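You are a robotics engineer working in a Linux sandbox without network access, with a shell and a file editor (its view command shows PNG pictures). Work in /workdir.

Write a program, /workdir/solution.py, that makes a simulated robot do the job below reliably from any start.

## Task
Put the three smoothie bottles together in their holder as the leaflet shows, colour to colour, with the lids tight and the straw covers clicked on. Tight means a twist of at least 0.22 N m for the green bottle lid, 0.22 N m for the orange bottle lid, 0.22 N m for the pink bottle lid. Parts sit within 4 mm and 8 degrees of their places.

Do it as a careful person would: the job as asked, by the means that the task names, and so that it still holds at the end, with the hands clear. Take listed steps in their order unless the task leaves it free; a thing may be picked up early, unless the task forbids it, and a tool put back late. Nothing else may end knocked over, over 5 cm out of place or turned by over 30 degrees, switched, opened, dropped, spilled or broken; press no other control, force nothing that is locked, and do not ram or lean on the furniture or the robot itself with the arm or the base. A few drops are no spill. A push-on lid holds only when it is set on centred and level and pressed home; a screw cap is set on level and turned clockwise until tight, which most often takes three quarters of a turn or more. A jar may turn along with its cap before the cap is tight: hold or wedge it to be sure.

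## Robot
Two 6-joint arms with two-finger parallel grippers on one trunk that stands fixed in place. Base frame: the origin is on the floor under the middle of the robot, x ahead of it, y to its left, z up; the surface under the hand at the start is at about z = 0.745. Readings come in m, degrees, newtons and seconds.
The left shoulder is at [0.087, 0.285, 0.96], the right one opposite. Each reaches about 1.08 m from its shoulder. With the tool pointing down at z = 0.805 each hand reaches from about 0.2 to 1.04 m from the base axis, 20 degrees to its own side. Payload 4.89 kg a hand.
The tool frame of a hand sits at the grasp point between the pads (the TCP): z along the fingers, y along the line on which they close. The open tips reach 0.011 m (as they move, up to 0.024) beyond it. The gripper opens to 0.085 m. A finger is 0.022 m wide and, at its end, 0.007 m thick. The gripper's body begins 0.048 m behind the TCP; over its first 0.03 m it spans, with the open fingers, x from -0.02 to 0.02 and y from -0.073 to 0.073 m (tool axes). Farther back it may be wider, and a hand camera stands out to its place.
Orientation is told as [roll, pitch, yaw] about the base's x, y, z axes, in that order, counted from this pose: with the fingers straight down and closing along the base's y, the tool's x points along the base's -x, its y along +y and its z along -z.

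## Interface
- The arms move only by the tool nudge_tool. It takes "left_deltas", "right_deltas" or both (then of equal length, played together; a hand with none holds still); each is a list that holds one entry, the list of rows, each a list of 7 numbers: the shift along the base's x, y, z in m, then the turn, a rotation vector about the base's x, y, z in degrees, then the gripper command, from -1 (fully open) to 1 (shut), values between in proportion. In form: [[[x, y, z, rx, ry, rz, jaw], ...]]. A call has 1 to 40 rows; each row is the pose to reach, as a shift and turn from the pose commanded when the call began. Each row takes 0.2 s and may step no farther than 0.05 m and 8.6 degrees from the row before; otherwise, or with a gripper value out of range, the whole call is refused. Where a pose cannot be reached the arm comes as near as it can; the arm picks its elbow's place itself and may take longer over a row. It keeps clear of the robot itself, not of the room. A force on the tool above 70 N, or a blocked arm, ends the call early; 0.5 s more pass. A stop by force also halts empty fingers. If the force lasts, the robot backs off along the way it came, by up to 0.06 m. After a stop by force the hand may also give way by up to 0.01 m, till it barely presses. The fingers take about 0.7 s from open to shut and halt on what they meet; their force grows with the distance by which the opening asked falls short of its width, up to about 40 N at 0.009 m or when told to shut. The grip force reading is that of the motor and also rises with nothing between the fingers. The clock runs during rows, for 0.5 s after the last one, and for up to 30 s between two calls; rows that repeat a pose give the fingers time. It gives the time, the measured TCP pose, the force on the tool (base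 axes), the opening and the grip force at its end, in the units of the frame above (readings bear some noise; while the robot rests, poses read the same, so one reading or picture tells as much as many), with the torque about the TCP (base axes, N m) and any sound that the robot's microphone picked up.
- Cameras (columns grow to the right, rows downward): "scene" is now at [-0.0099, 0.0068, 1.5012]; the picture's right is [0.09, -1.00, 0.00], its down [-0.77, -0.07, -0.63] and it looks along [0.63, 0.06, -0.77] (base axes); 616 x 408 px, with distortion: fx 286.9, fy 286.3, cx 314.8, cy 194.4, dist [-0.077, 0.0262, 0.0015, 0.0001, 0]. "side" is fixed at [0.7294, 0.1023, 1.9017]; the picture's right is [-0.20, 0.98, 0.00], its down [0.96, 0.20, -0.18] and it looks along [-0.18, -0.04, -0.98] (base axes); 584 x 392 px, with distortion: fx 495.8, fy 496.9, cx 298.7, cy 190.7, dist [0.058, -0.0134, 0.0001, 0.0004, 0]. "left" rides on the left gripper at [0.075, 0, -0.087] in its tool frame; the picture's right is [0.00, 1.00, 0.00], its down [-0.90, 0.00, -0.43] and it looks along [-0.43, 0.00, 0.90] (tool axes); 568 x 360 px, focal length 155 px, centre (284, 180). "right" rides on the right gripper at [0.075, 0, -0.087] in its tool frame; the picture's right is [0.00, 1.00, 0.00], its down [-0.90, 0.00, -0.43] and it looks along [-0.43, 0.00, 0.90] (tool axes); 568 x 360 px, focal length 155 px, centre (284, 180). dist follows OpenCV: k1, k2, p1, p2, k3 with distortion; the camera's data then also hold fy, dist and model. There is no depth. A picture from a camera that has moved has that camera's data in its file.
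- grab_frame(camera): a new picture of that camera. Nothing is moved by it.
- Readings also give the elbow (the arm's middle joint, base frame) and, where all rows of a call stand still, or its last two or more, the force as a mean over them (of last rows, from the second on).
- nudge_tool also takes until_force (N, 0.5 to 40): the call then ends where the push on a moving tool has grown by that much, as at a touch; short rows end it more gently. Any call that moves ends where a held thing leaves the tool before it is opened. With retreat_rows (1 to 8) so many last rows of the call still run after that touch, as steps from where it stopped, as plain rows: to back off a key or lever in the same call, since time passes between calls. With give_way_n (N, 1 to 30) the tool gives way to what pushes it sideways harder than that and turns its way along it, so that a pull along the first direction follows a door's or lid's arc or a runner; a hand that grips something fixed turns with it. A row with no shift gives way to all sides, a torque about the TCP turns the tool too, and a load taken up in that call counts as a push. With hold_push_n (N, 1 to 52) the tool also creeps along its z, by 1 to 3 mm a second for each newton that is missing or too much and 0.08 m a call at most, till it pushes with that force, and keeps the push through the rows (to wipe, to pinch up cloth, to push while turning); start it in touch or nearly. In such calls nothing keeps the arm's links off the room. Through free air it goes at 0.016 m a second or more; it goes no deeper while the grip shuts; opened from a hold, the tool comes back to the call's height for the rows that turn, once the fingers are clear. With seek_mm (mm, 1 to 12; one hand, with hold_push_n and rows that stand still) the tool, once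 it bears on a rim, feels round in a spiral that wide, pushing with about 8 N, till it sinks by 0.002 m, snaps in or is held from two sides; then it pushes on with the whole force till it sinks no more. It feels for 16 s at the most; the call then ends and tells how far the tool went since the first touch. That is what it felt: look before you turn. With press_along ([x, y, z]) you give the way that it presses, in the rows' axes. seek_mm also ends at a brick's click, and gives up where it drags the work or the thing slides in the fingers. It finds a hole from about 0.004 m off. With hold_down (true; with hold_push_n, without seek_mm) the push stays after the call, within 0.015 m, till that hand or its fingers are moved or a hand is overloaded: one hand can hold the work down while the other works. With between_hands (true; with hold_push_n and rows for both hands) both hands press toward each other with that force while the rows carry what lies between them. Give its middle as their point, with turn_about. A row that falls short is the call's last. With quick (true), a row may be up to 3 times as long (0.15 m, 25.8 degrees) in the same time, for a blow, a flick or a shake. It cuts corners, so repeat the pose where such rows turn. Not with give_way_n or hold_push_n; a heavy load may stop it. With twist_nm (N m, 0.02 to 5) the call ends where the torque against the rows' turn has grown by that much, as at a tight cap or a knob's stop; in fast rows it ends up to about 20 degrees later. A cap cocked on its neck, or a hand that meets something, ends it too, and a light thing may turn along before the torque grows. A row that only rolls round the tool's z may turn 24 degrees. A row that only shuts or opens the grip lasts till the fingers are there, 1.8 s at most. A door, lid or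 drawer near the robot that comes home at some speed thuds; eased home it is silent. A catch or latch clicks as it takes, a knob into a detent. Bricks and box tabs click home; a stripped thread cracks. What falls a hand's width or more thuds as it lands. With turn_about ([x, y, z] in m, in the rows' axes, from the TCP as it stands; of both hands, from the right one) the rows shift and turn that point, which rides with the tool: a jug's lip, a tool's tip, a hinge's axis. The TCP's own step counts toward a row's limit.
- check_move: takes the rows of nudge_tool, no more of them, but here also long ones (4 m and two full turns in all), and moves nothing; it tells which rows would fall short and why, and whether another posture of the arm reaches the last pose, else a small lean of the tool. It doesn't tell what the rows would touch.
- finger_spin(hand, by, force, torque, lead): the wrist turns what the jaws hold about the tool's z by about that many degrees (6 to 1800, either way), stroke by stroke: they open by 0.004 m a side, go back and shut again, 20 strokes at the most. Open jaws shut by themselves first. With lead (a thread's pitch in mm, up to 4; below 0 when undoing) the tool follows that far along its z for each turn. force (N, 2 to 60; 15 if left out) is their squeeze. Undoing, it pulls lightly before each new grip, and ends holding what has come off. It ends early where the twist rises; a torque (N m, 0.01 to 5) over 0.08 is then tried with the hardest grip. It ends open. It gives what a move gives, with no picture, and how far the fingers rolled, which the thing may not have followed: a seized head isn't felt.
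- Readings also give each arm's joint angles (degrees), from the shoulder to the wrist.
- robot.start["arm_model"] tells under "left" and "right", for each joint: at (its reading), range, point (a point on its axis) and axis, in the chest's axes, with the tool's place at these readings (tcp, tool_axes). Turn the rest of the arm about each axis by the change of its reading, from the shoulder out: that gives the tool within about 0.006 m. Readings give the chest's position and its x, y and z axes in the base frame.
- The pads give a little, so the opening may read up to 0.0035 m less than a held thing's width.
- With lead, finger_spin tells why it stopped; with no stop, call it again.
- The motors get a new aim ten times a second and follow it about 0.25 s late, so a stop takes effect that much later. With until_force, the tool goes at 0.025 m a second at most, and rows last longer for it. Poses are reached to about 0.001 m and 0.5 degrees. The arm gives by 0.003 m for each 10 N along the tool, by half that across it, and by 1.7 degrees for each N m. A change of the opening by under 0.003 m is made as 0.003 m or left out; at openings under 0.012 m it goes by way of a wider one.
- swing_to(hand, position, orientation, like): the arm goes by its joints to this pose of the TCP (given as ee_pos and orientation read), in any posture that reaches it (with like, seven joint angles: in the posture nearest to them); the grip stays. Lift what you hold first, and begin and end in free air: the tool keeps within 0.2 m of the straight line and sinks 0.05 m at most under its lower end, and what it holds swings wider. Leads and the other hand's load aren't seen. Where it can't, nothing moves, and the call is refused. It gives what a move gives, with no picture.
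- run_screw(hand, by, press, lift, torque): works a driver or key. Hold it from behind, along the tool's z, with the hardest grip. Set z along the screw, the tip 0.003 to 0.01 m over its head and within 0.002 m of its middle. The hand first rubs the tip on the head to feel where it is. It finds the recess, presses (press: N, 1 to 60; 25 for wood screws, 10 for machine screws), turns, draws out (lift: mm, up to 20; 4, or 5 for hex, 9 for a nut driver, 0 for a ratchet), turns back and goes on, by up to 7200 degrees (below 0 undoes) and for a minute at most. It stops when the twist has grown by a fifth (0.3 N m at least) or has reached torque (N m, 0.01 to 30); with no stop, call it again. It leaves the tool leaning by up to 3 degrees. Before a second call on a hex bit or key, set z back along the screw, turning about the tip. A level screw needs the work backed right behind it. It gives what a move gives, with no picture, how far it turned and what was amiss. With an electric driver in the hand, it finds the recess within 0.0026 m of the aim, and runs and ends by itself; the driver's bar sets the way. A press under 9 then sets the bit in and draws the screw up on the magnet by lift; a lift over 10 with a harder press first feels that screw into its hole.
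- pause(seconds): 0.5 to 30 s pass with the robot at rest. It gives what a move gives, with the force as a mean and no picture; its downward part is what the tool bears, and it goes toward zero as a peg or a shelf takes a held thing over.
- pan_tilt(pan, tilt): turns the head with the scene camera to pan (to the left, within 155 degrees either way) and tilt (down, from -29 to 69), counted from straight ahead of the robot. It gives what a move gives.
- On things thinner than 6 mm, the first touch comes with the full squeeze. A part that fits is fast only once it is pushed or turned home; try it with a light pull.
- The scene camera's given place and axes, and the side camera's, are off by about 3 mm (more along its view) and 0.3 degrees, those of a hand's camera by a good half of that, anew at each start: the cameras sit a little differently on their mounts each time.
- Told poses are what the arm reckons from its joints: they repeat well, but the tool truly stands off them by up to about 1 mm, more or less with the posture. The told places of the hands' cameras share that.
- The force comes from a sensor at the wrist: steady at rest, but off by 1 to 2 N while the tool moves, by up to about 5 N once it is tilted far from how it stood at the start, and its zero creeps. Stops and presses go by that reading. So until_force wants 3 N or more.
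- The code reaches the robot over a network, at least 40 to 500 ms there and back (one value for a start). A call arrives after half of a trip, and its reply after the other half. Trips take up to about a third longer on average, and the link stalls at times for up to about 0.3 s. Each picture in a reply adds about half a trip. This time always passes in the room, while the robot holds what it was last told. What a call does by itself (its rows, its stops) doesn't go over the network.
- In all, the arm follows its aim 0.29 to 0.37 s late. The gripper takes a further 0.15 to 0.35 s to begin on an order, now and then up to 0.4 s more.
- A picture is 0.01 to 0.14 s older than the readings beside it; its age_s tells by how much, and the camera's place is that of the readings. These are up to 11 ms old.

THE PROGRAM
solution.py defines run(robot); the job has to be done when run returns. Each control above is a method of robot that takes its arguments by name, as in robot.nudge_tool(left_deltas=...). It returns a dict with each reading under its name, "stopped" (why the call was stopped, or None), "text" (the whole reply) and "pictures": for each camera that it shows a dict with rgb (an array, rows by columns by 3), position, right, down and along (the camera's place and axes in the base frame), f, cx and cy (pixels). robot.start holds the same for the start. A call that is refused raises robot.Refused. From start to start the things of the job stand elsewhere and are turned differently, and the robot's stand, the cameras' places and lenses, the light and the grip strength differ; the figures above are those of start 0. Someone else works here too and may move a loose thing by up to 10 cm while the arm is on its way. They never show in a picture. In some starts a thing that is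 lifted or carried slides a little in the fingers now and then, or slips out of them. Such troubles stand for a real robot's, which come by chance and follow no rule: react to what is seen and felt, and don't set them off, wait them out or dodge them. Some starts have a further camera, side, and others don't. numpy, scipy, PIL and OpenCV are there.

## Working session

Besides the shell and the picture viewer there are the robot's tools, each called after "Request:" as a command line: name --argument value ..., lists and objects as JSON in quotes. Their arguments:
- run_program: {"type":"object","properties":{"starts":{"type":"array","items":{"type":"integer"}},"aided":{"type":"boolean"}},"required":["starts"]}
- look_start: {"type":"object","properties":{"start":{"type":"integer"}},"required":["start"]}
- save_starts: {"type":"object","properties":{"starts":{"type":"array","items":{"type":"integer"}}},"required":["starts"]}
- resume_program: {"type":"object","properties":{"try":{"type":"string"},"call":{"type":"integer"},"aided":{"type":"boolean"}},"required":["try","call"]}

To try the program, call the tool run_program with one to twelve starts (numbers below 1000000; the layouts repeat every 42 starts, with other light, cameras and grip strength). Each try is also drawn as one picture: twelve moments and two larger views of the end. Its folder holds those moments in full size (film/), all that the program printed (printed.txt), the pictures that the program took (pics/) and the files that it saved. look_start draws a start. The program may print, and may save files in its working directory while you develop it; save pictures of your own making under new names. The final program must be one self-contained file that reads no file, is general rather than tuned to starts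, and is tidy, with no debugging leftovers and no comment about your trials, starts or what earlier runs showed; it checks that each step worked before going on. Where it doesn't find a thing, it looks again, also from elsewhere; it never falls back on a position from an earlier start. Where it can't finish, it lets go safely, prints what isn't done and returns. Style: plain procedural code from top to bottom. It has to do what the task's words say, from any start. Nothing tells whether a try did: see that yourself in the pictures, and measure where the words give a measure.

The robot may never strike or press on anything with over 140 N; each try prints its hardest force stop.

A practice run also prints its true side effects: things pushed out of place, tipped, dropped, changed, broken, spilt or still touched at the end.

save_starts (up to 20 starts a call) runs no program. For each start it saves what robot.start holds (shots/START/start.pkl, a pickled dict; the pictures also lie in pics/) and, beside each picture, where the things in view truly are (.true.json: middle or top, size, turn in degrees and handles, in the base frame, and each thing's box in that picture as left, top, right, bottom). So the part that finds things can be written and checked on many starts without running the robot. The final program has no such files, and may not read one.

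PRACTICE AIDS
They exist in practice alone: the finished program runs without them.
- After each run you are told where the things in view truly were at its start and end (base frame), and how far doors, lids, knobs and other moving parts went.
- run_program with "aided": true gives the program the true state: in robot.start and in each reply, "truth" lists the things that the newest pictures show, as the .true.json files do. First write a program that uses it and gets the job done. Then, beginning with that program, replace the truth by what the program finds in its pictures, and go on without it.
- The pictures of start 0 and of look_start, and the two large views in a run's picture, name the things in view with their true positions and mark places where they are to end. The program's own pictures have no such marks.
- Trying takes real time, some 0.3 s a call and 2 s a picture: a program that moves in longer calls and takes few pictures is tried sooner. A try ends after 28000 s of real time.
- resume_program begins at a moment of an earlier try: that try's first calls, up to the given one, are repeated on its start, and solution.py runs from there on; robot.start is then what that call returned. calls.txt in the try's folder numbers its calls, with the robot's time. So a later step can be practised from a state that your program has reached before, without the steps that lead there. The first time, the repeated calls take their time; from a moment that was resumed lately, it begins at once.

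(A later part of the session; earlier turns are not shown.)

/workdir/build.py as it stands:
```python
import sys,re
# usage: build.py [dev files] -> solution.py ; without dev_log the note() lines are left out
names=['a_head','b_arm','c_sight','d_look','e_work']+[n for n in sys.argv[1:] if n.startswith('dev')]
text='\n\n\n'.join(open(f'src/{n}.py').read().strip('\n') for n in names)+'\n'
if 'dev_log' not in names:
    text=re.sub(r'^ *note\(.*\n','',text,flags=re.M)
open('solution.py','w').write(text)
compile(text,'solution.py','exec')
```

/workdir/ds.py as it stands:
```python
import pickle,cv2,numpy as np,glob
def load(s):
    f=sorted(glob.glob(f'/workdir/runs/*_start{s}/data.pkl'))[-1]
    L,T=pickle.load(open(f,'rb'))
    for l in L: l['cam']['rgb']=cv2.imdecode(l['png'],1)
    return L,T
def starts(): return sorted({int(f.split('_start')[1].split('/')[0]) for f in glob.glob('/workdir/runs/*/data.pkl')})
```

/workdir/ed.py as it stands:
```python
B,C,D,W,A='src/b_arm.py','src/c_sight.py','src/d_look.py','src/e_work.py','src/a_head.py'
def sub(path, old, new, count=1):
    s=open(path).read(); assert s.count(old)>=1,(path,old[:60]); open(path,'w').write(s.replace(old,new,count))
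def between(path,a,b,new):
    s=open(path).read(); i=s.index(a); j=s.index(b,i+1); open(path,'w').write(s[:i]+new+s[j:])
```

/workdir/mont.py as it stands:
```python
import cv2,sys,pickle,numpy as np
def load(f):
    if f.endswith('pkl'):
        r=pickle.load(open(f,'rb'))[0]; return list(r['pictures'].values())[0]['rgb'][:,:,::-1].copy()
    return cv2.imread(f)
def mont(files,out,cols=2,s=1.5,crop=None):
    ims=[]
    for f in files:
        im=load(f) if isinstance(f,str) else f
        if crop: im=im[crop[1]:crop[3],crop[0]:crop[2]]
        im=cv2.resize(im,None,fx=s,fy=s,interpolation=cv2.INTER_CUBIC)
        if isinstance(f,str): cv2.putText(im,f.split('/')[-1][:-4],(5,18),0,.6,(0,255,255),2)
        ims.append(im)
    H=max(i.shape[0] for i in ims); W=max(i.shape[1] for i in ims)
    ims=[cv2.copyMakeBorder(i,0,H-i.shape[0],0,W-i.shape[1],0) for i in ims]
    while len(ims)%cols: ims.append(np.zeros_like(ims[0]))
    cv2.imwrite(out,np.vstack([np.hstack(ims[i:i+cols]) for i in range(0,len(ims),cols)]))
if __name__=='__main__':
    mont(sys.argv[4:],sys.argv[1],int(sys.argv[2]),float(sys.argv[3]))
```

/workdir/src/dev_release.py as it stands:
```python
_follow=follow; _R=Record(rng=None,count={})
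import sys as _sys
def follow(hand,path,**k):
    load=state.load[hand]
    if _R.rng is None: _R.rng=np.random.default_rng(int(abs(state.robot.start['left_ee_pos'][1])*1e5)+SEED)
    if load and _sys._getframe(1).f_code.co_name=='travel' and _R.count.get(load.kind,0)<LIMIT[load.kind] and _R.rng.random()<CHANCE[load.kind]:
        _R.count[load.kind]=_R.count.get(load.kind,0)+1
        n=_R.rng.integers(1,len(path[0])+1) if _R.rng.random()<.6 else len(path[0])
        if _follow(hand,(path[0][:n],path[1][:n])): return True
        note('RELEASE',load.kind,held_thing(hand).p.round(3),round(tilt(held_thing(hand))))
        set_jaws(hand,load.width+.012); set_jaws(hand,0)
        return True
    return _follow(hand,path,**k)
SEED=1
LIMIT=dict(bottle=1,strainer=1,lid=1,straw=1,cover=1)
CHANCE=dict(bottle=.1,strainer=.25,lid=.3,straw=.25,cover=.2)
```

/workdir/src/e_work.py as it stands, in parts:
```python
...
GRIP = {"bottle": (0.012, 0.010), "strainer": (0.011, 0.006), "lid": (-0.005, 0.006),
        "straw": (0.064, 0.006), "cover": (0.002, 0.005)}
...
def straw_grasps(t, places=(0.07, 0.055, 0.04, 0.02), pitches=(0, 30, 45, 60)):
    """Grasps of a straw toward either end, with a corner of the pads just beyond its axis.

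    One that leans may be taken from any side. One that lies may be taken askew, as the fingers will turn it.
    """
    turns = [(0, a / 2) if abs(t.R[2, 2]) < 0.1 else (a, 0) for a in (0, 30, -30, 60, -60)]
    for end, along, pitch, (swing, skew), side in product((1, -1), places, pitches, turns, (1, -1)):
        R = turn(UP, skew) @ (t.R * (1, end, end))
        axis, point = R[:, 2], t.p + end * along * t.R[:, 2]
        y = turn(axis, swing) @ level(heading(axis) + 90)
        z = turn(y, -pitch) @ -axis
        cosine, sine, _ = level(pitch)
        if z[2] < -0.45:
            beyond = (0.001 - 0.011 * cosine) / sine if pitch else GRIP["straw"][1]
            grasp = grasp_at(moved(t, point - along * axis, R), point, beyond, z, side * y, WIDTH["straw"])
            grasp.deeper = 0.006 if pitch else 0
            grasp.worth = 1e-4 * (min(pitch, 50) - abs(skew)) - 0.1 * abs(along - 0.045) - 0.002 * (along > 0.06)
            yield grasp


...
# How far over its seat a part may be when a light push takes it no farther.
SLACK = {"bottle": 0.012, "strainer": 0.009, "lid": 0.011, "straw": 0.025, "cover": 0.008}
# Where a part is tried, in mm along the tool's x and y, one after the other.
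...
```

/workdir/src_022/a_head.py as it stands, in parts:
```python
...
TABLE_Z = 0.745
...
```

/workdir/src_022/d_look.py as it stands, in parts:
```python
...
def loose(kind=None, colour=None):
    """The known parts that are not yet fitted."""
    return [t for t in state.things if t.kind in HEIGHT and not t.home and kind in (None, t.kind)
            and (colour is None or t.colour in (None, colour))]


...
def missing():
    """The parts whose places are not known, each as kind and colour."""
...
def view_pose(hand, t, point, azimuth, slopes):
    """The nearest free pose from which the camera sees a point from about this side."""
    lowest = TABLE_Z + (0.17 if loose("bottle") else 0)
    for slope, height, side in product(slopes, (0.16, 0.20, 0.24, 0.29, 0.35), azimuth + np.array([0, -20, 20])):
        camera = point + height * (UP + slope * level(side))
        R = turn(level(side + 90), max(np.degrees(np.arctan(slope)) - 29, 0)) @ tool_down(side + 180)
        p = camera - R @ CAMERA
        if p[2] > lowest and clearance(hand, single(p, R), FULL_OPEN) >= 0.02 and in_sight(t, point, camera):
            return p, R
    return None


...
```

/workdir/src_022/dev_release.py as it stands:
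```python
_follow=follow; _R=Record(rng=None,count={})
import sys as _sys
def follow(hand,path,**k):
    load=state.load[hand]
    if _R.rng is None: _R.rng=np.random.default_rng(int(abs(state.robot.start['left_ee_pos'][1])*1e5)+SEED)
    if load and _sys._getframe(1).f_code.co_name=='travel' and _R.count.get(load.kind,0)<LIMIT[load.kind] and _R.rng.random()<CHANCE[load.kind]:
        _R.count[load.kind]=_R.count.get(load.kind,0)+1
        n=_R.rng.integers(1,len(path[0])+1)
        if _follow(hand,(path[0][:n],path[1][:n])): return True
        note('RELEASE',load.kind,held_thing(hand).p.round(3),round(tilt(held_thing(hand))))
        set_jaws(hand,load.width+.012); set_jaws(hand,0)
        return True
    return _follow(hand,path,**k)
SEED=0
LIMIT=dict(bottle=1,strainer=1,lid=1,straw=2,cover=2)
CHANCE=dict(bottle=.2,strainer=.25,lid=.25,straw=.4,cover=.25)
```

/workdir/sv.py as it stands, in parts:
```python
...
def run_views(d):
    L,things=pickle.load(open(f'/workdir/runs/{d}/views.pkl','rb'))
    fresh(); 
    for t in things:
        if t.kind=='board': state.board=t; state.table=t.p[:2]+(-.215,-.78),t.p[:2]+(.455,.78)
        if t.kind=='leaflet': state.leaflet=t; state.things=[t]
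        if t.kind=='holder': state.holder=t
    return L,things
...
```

```bash
cd /workdir && grep -n "lowered cover" runs/022_*/log.txt runs/023_*/log.txt runs/018_*/log.txt runs/017_*/log.txt| awk '{print $1,$(NF-3)}' | awk '{print $2}' | sort -n | uniq -c | head -70; grep -h "lowered cover" runs/022_*/log.txt | head
```

```text
      1 -3.0
      1 -1.0
      1 -0.7
      1 -0.2
      5 0.4
      4 0.5
     21 0.6
     26 0.7
     24 0.8
     26 0.9
     14 1.0
      4 1.1
      2 1.2
      1 7.8
      1 8.4
      1 8.5
      1 8.8
      1 8.9
      2 9.0
      2 9.1
      4 9.6
      1 10.3
      2 10.4
      2 10.5
      2 10.6
      2 10.9
      1 11.0
      2 11.1
      3 11.2
     10 11.3
      8 11.4
      3 11.5
      9 11.6
      2 11.7
 486  930.3 lowered cover (0, 0) True 11.1 [0.6, 1.0, 0.1]
 489  935.8 lowered cover (1.5, 0) True 10.3 [0.2, 1.1, -1.2]
 494  943.6 lowered cover (-1.5, 0) True 11.3 [-0.1, 2.1, -0.4]
 498  951.3 lowered cover (0, 1.4) True 0.7 [0.6, 0.9, 0.1]
 663 1265.0 lowered cover (0, 0) True 11.4 [0.6, 0.7, -0.3]
 666 1271.3 lowered cover (1.5, 0) True 0.8 [0.3, 1.5, 0.3]
 776 1480.3 lowered cover (0, 0) True 0.8 [-0.1, 0.9, -1.0]
 549 1026.9 lowered cover (0, 0) True 11.3 [-0.7, -0.1, 1.0]
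 552 1033.0 lowered cover (1.5, 0) True 0.8 [-0.7, -0.1, 1.2]
 618 1153.8 lowered cover (0, 0) True 10.4 [-0.2, 0.0, -0.5]
```

```bash
cd /workdir && python - <<'E'
exec(open('/workdir/ed.py').read())
sub(W,'"straw": 0.025, "cover": 0.008}','"straw": 0.025, "cover": 0.005}')
E
cat v/o1.txt; awk '$1>=640 && $1<=775' runs/023_start116/log.txt | cut -c1-230
```

```text
RF True [0.41 0.07] straw [ 0.09  -0.13   0.761] 90 19 orange ['90/84', '59/28'] 1s
RF True [0.46 0.07] straw [ 0.123 -0.091  0.761] 90 172 green ['90/75', '60/36'] 1s
Setback at 0 s: there is no room to take the straw.
 False [ 0.51 -0.03] straw [ 0.082 -0.026  0.761] 90 -113 orange ['SETBACK next_step orange there is no room to take the straw'] 1s
RF True [ 0.56 -0.08] straw [0.12  0.14  0.761] 90 -3 green ['89/59', '59/36'] 2s
23 24
 642 1203.6 gripped straw 0.0076 28.7 [-0.2, -0.4, -1.4]
 645 1205.0   text ['heard: thud', 'stopped in row 20 (left hand): the held thing left the tool; the commanded pose is now the measured one']
 645 1209.5 SETBACK advance lid orange the left arm was stopped on its way | stopped in row 20 (left hand): the held thing left the tool; the commanded pose is now the measured one
 645 1209.5 > advance lid orange
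 645 1209.5 LOST straw [0.705 0.142 1.064]
 662 1230.7 holder [-1.3  0.4  0. ] -0.6 0.44
 662 1230.7 found straw None [0.591 0.367 0.767] 90 0.51 candidates
 662 1230.7 > advance lid orange
 671 1257.0 studied lid orange left 4 [0.6006 0.0405 0.777 ] 148 0.45 dz -3.9
 680 1277.8 studied lid orange right 4 [0.5968 0.0365 0.7854] 29 0.44 dz 5.6
 689 1298.2 studied straw None left 4 [0.658  0.0741 0.841 ] 0 0.6 dz -2.1
 691 1301.0 before grasp straw [ 3.3 -3.5  0. ] 0.7 lean 45 0.024
 694 1307.0 gripped straw 0.0 19.3 [-2.4, -0.9, -1.5]
 695 1308.5 SETBACK advance lid orange the fingers did not get the straw | None
 695 1308.5 > advance lid orange
 703 1321.9 studied lid orange left 4 [0.6    0.0167 0.7913] 8 0.22 dz 0.0
 703 1321.9 SETBACK advance lid orange the lid is not where it was | None
 703 1321.9 > advance lid orange
 721 1350.1 holder [-14.6 -32.6   0. ] -2.1 0.45
 721 1350.1 gone lid pink [ 0.577 -0.197  0.775] 0.08
 721 1350.1 found lid pink [ 0.557 -0.231  0.775] 0 0.8 candidates
 729 1369.0 holder [-0.4 -0.2  0. ] -1.6 0.47
 729 1369.0 at seat lid 4 [ 0.6 -0.2 -0.3] 2.3 0.09
 729 1369.0 found straw None [0.639 0.038 0.841] 3 0.68 candidates
 729 1369.0 found lid orange [ 0.671 -0.119  0.761] 129 0.44 candidates
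 729 1369.0 > advance lid orange
 730 1369.0   text ['stops so far: 1, the hardest at 87 N', 'stopped in row 9 (right hand): the force on the tool passed its limit at 87 N (the readings are from after the stop); the commanded pose is now the measured one']
 730 1384.5 SETBACK advance lid orange the right arm was stopped on its way | stopped in row 9 (right hand): the force on the tool passed its limit at 87 N (the readings are from after the stop); the commanded pose is now the meas
 730 1384.5 > advance lid orange
 731 1384.5   text ['stops so far: 1, the hardest at 87 N']
 732 1388.2   text ['stops so far: 1, the hardest at 87 N']
 733 1393.3   text ['stops so far: 1, the hardest at 87 N']
 735 1394.7   text ['stops so far: 1, the hardest at 87 N']
 737 1396.9   text ['stops so far: 1, the hardest at 87 N']
 739 1399.6   text ['stops so far: 1, the hardest at 87 N']
 741 1401.6   text ['stops so far: 1, the hardest at 87 N']
 742 1404.5   text ['stops so far: 1, the hardest at 87 N']
 744 1407.0   text ['stops so far: 1, the hardest at 87 N']
 746 1409.0   text ['stops so far: 1, the hardest at 87 N']
 748 1411.5   text ['stops so far: 1, the hardest at 87 N']
 749 1413.5 holder [13.4 -6.1  0. ] -1.7 0.47
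 749 1413.5 > advance lid orange
 750 1413.5   text ['stops so far: 1, the hardest at 87 N']
 752 1417.0   text ['stops so far: 1, the hardest at 87 N']
 754 1421.7   text ['stops so far: 2, the hardest at 95 N', 'stopped in row 16 (right hand): the force on the tool passed its limit at 95 N (the readings are from after the stop); the commanded pose is now the measured one']
 754 1425.7 SETBACK advance lid orange the right arm was stopped on its way | stopped in row 16 (right hand): the force on the tool passed its limit at 95 N (the readings are from after the stop); the commanded pose is now the mea
 754 1425.7 > advance lid orange
 755 1425.7   text ['stops so far: 2, the hardest at 95 N']
 756 1429.2   text ['stops so far: 2, the hardest at 95 N']
 758 1431.1   text ['stops so far: 2, the hardest at 95 N']
 760 1433.1   text ['stops so far: 2, the hardest at 95 N']
 762 1435.6   text ['stops so far: 2, the hardest at 95 N']
 764 1437.6   text ['stops so far: 2, the hardest at 95 N']
 765 1440.9   text ['stops so far: 2, the hardest at 95 N']
 767 1442.9   text ['stops so far: 2, the hardest at 95 N']
 769 1445.1   text ['stops so far: 2, the hardest at 95 N']
 771 1447.8   text ['stops so far: 2, the hardest at 95 N']
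 772 1449.8 holder [-35.6 -30.2   0. ] -6.5 0.49
 772 1449.8 gone cover green [ 0.515 -0.405  0.761] 0.0
 772 1449.8 gone cover orange [ 0.687 -0.085  0.771] 0.0
 772 1449.8 gone lid pink [ 0.571 -0.237  0.775] 0.01
 772 1449.8 gone lid orange [ 0.678 -0.122  0.758] 0.0
 772 1449.8 found cover green [ 0.5   -0.458  0.759] 91 0.7 candidates
 772 1449.8 found cover orange [ 0.629 -0.165  0.771] 91 0.64 candidates
 772 1449.8 found lid pink [ 0.515 -0.272  0.775] 0 0.79 candidates
 772 1449.8 found lid orange [ 0.566 -0.034  0.777] 144 0.45 candidates
 772 1449.8 > advance lid orange
 773 1449.8   text ['stops so far: 2, the hardest at 95 N']
 775 1463.2   text ['stops so far: 2, the hardest at 95 N']
```

```bash
cd /workdir && cat t7.py | head -30; ls runs/023_start116 runs/023_start116/film; sed -n '688,696p;728,732p;752,756p' runs/023_start116/calls.txt | cut -c1-250; python t7.py 023_start116 686 703
```

```text
# t7.py run call0 call1 : montage of views with truth
from sv import *
import sys
from mont import mont
L,things=run_views(sys.argv[1]); a,b=map(int,sys.argv[2:4]); key=sys.argv[4] if len(sys.argv)>4 else None
ims=[]
for l in L:
    if a<=l['call']<=b:
        v=rv(l); im=v.rgb[:,:,::-1].copy()
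        if l['load'] is not None:
            t=l['load']; p,R=l['pose']; im=draw(v,[moved(t,p+R@t.p,R@t.R)])
        cv2.putText(im,f"{l['call']} {l['tag'][-2]}",(5,15),0,.5,(255,255,255),1); ims.append(im)
        if key and l['truth']:
            p,R=l['pose']
            print(l['call'],l['tag'][-2],[(np.round(t['centre'],3).tolist(),t['tilt'],(R.T@(t['centre']-p)*1000).round(0).tolist() if l['load'] is not None else '') for t in l['truth'] if key in t['name']])
mont(ims,'v/a.png',3,.85)
runs/023_start116:
calls.txt
film
film.png
log.txt
pics
printed.txt
solution.py
states.pkl
views.pkl

runs/023_start116/film:
00_0s.png
01_66s.png
02_121s.png
03_174s.png
04_245s.png
05_390s.png
06_539s.png
07_851s.png
08_995s.png
09_1167s.png
10_1443s.png
11_1644s.png
688 1298.2 s nudge_tool
689 1298.2 s grab_frame
690 1301.0 s nudge_tool
691 1301.1 s grab_frame
692 1302.8 s nudge_tool
693 1305.7 s nudge_tool
694 1307.0 s nudge_tool
695 1308.5 s nudge_tool
696 1310.8 s nudge_tool
728 1369.0 s nudge_tool
729 1369.1 s grab_frame
730 1384.5 s nudge_tool
731 1388.2 s nudge_tool
732 1393.3 s nudge_tool
752 1421.7 s nudge_tool
753 1421.8 s grab_frame
754 1425.7 s nudge_tool
755 1429.2 s nudge_tool
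756 1431.1 s nudge_tool
```

View /workdir/v/a.png

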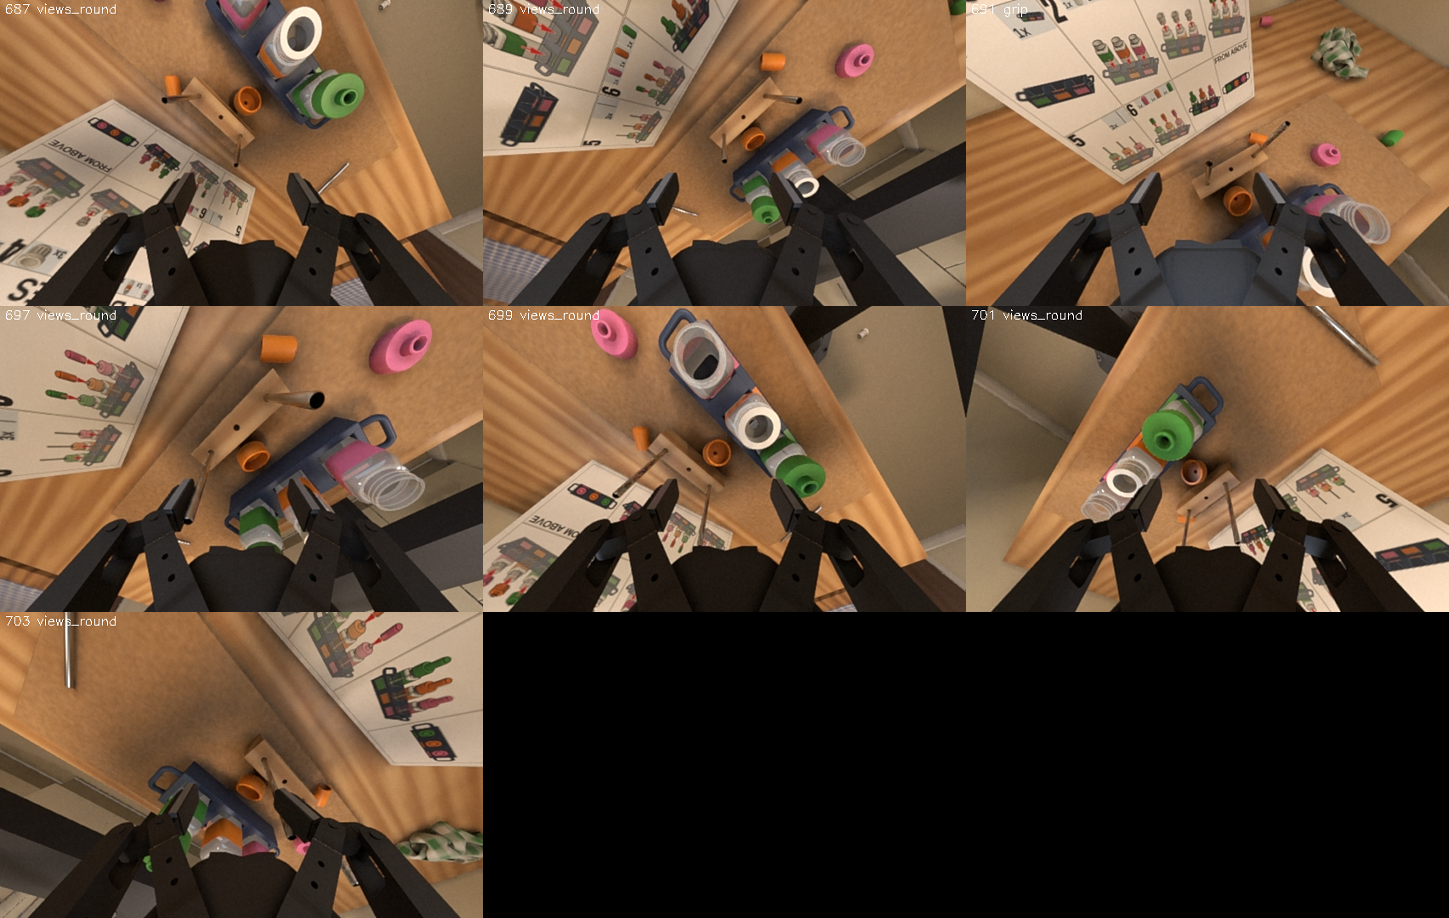

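```bash
cd /workdir && cat > t46.py <<'E'
from sv import *
import sys
L,things=run_views(sys.argv[1]); a,b=map(int,sys.argv[2:4])
last={}
for l in L:
    if a<=l['call']<=b and l['truth']:
        ch=[]
        for i,t in enumerate(l['truth']):
            n=t['name']; c=np.array(t['centre'] if 'centre' in t else t.get('top'))
            if 'steel' in n or 'insert' in n: continue
            if n in last and np.linalg.norm(c-last[n][0])>.002: ch.append((n[:22],last[n][1],((c-last[n][0])*1000).round().tolist()))
            last[n]=c,l['call']
        print(l['call'],l['hand'],l['pose'][0].round(3),ch)
print(list(last))
E
python t46.py 023_start116 660 775 | cut -c1-600; cat runs/023_start116/printed.txt | tail -15
```

```text
660 right [ 0.682 -0.139  1.1  ] []
662 right [ 0.512 -0.14   1.1  ] []
665 left [0.614 0.005 0.892] []
667 left [0.569 0.041 0.892] []
669 left [0.586 0.093 0.931] []
671 left [0.688 0.036 0.982] []
674 right [0.576 0.092 0.93 ] []
676 right [0.544 0.035 0.93 ] []
678 right [0.616 0.009 0.89 ] []
680 right [0.685 0.048 0.98 ] []
683 left [0.665 0.086 0.984] []
685 left [0.646 0.086 0.984] []
687 left [0.646 0.068 0.984] []
689 left [0.665 0.067 0.984] []
691 left [0.638 0.086 0.945] []
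697 left [0.62 0.02 0.9 ] [('green smoothie bottle', 691, [-5.0, -17.0, 0.0]), ('orange smoothie bottle', 691, [-6.0, -17.0, 0.0]), ('pink smoothie bottle', 691, [-7.0, -17.0, 0.0]), ('green bottle lid', 691, [-5.0, -17.0, 0.0]), ('green straw cover', 691, [-6.0, -13.0, 1.0]), ('orange bottle lid', 691, [-6.0, -18.0, 0.0]), ('orange straw cover', 691, [-8.0, -19.0, 0.0]), ('pink bottle lid', 691, [-8.0, -18.0, 0.0]), ('cork board', 691, [-6.0, -18.0, 0.0])]
699 left [ 0.554 -0.     0.94 ] [('green smoothie bottle', 697, [-8.0, -11.0, 0.0]), ('orange smoothie bottle', 697, [-9.0, -11.0, 0.0]), ('pink smoothie bottle', 697, [-10.0, -11.0, 0.0]), ('green bottle lid', 697, [-8.0, -11.0, 0.0]), ('green straw cover', 697, [-4.0, -11.0, -1.0]), ('orange bottle lid', 697, [-9.0, -12.0, 0.0]), ('orange straw cover', 697, [-10.0, -12.0, 0.0]), ('pink bottle lid', 697, [-11.0, -11.0, 0.0]), ('bottle holder', 687, [-15.0, -28.0, 0.0])]
701 left [0.554 0.08  0.939] []
703 left [0.62  0.069 0.902] [('green smoothie bottle', 701, [0.0, -4.0, 0.0]), ('orange smoothie bottle', 701, [0.0, -4.0, 0.0]), ('pink smoothie bottle', 701, [-1.0, -4.0, 0.0]), ('green bottle lid', 701, [0.0, -4.0, 0.0]), ('green straw cover', 701, [-1.0, -4.0, 0.0]), ('orange bottle lid', 701, [0.0, -4.0, 0.0]), ('orange straw cover', 701, [-1.0, -4.0, 0.0]), ('pink bottle lid', 701, [-1.0, -4.0, 0.0]), ('cork board', 697, [-10.0, -16.0, 0.0])]
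706 left [0.511 0.379 1.099] []
708 left [0.682 0.38  1.099] []
710 left [0.681 0.1   1.1  ] []
712 left [0.511 0.1   1.1  ] [('bottle holder', 701, [0.0, -4.0, 0.0])]
715 right [ 0.512 -0.339  1.1  ] []
717 right [ 0.682 -0.34   1.1  ] []
719 right [ 0.682 -0.059  1.1  ] []
721 right [ 0.512 -0.06   1.1  ] []
723 right [ 0.505 -0.02   0.966] []
725 right [ 0.488 -0.02   0.966] []
727 right [ 0.487 -0.001  0.966] []
729 right [ 0.505 -0.002  0.966] []
734 left [0.512 0.461 1.1  ] [('green smoothie bottle', 729, [13.0, -7.0, 0.0]), ('orange smoothie bottle', 729, [14.0, -7.0, 0.0]), ('pink smoothie bottle', 729, [14.0, -7.0, 0.0]), ('green bottle lid', 729, [13.0, -7.0, 0.0]), ('green straw cover', 729, [2.0, -7.0, 0.0]), ('orange bottle lid', 729, [12.0, -6.0, 0.0]), ('orange straw cover', 729, [10.0, -2.0, 0.0]), ('pink bottle lid', 729, [14.0, -6.0, 0.0])]
736 left [0.682 0.46  1.1  ] []
738 left [0.682 0.18  1.1  ] []
740 left [0.511 0.181 1.1  ] [('bottle holder', 729, [14.0, -7.0, 0.0])]
743 right [ 0.511 -0.419  1.101] []
745 right [ 0.681 -0.419  1.101] []
747 right [ 0.681 -0.139  1.1  ] []
749 right [ 0.511 -0.14   1.1  ] []
751 right [ 0.684 -0.111  0.831] [('cork board', 703, [14.0, -6.0, 0.0])]
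753 right [ 0.667 -0.116  0.832] []
757 left [0.512 0.38  1.1  ] [('green smoothie bottle', 753, [-28.0, -31.0, 0.0]), ('orange smoothie bottle', 753, [-36.0, -30.0, 0.0]), ('pink smoothie bottle', 753, [-43.0, -29.0, 0.0]), ('green bottle lid', 753, [-28.0, -31.0, 0.0]), ('green straw cover', 753, [-13.0, -35.0, 1.0]), ('orange bottle lid', 753, [-32.0, -32.0, 0.0]), ('orange straw cover', 753, [-48.0, -44.0, 0.0]), ('pink bottle lid', 753, [-55.0, -35.0, 0.0])]
759 left [0.682 0.38  1.1  ] []
761 left [0.682 0.101 1.1  ] []
763 left [0.512 0.1   1.1  ] [('bottle holder', 749, [-36.0, -30.0, 0.0])]
766 right [ 0.511 -0.339  1.099] []
768 right [ 0.682 -0.34   1.099] []
770 right [ 0.682 -0.059  1.099] []
772 right [ 0.512 -0.06   1.1  ] []
774 right [0.596 0.015 0.93 ] [('cork board', 753, [-36.0, -34.0, 0.0])]
['green smoothie bottle', 'orange smoothie bottle', 'pink smoothie bottle', 'green bottle lid', 'green straw cover', 'orange bottle lid', 'orange straw cover', 'pink bottle lid', 'pink straw cover', 'bottle leaflet', 'bottle holder', 'cork board', 'green towel']
Setback at 1308 s: the fingers did not get the straw.
Setback at 1322 s: the lid is not where it was.
Setback at 1384 s: the right arm was stopped on its way.
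Setback at 1426 s: the right arm was stopped on its way.
Setback at 1475 s: the right arm fell short of a pose.
Setback at 1479 s: the right arm fell short of a pose.
Setback at 1495 s: the straw is not where it was.
Not done: the strainer at the pink pocket.
Not done: the lid at the orange pocket.
Not done: the lid at the pink pocket.
Not done: the straw at the orange pocket.
Not done: the straw at the pink pocket.
Not done: the cover at the orange pocket.
Not done: the cover at the pink pocket.
fitted 8 setbacks 21  cpu 252
```

```bash
cd /workdir && python - <<'E'
exec(open('/workdir/ed.py').read())
sub(W,'beyond = (0.001 - 0.011 * cosine) / sine if pitch else GRIP["straw"][1]','beyond = (0.001 + 0.006 * abs(axis[2]) - 0.011 * cosine) / sine if pitch else GRIP["straw"][1]')
sub(D,'lowest = TABLE_Z + (0.17 if loose("bottle") else 0)','lowest = TABLE_Z + (0.2 if ("straw", None) in missing() else 0.17 if loose("bottle") else 0)')
import re,glob,collections
S=collections.defaultdict(list)
for f in glob.glob('runs/02[1-3]_*/log.txt')+glob.glob('runs/01[78]_*/log.txt'):
    for l in open(f):
        m=re.search(r'studied (\w+) (\w+) (\w+) (\d) \[(.*?)\] (\d+) ([-\d.]+)',l)
        if m:
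            t=int(m[6]); S[m[1],0 if t<15 else 45 if t<60 else 90 if t<115 else 145 if t<165 else 180].append(float(m[7]))
import numpy as np
for k in sorted(S): print(k,len(S[k]),np.percentile(S[k],[0,5,25,50,100]).round(2))
E
```

```text
('bottle', 0) 219 [0.09 0.36 0.41 0.43 0.55]
('bottle', 90) 65 [0.   0.15 0.43 0.46 0.53]
('bottle', 180) 3 [0.13 0.16 0.29 0.45 0.49]
('cover', 0) 207 [0.   0.72 0.82 0.89 0.95]
('cover', 45) 1 [0.1 0.1 0.1 0.1 0.1]
('cover', 90) 265 [0.22 0.57 0.74 0.84 0.95]
('cover', 180) 69 [0.21 0.64 0.67 0.73 0.81]
('lid', 0) 213 [0.22 0.65 0.77 0.8  0.85]
('lid', 45) 54 [0.08 0.59 0.73 0.79 0.85]
('lid', 90) 2 [0.03 0.07 0.22 0.41 0.79]
('lid', 145) 9 [0.42 0.43 0.46 0.74 0.85]
('lid', 180) 1 [0.56 0.56 0.56 0.56 0.56]
('strainer', 0) 205 [0.54 0.6  0.63 0.65 0.71]
('strainer', 45) 13 [0.2  0.2  0.58 0.63 0.68]
('strainer', 90) 50 [0.01 0.23 0.46 0.48 0.56]
('strainer', 145) 1 [0.25 0.25 0.25 0.25 0.25]
('strainer', 180) 52 [0.21 0.35 0.52 0.54 0.58]
('straw', 0) 192 [0.08 0.29 0.57 0.64 0.74]
('straw', 45) 9 [0.05 0.08 0.12 0.26 0.38]
('straw', 90) 90 [0.01 0.37 0.48 0.56 0.87]
```

```bash
cd /workdir && (timeout 550 python t41.py 3 10 strainer 1 > v/o2.txt 2>&1; timeout 200 python t39.py 5 20 flat >> v/o2.txt 2>&1) & cd /workdir; timeout 300 python t39.py 4 24 lean; timeout 250 python t6.py 1 0 7 14 21 28 35 | cut -c1-220; wait; cat v/o2.txt | cut -c1-250
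```

```text
24 24
[('bottle F', 11), ('bottle RSF', 3), ('bottle SF', 4), ('cover ESF', 1), ('cover RSF', 6), ('cover SF', 11), ('lid F', 11), ('lid SF', 7), ('strainer F', 14), ('strainer RSF', 1), ('strainer SF', 3), ('straw F', 18)]
{1: 'R', 'x': 'SF'} True [0.46 0.07] strainer [ 0.077 -0.006  0.772] 0 0 green [] 2s
{1: 'R', 'x': 'RRSF'} True [0.46 0.02] strainer [0.077 0.026 0.772] 180 -94 pink [] 3s
Setback at 0 s: there is no room to take the straw.
{'x': ''} False [ 0.61 -0.08] strainer [0.095 0.059 0.772] 180 105 pink ['SETBACK advance strainer pink there is no room to take the straw'] 3s
{0: 'R', 'x': 'SF'} True [0.46 0.02] strainer [0.074 0.034 0.772] 0 0 pink [] 2s
strainer 1 [((np.int64(0), True), 4), ((np.int64(79), True), 4), ((np.int64(180), False), 1), ((np.int64(180), True), 1)]
RF True [ 0.46 -0.08] straw [0.126 0.099 0.761] 90 2 orange ['90/75', '60/36'] 1s
RF True [ 0.51 -0.03] straw [ 0.096 -0.126  0.761] 90 -161 orange ['90/84', '59/36'] 1s
20 20
```

```bash
cd /workdir && python - <<'E'
s=open('src/dev_release.py').read()
s=s[:s.index('SEED=1')]+"SEED=1\nLIMIT=dict(bottle=0,strainer=0,lid=0,straw=2,cover=1)\nCHANCE=dict(bottle=0,strainer=0,lid=0,straw=.3,cover=.2)\n"
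open('src/dev_release.py','w').write(s)
E
python build.py dev_release dev_log
```

```text
(no output)
```

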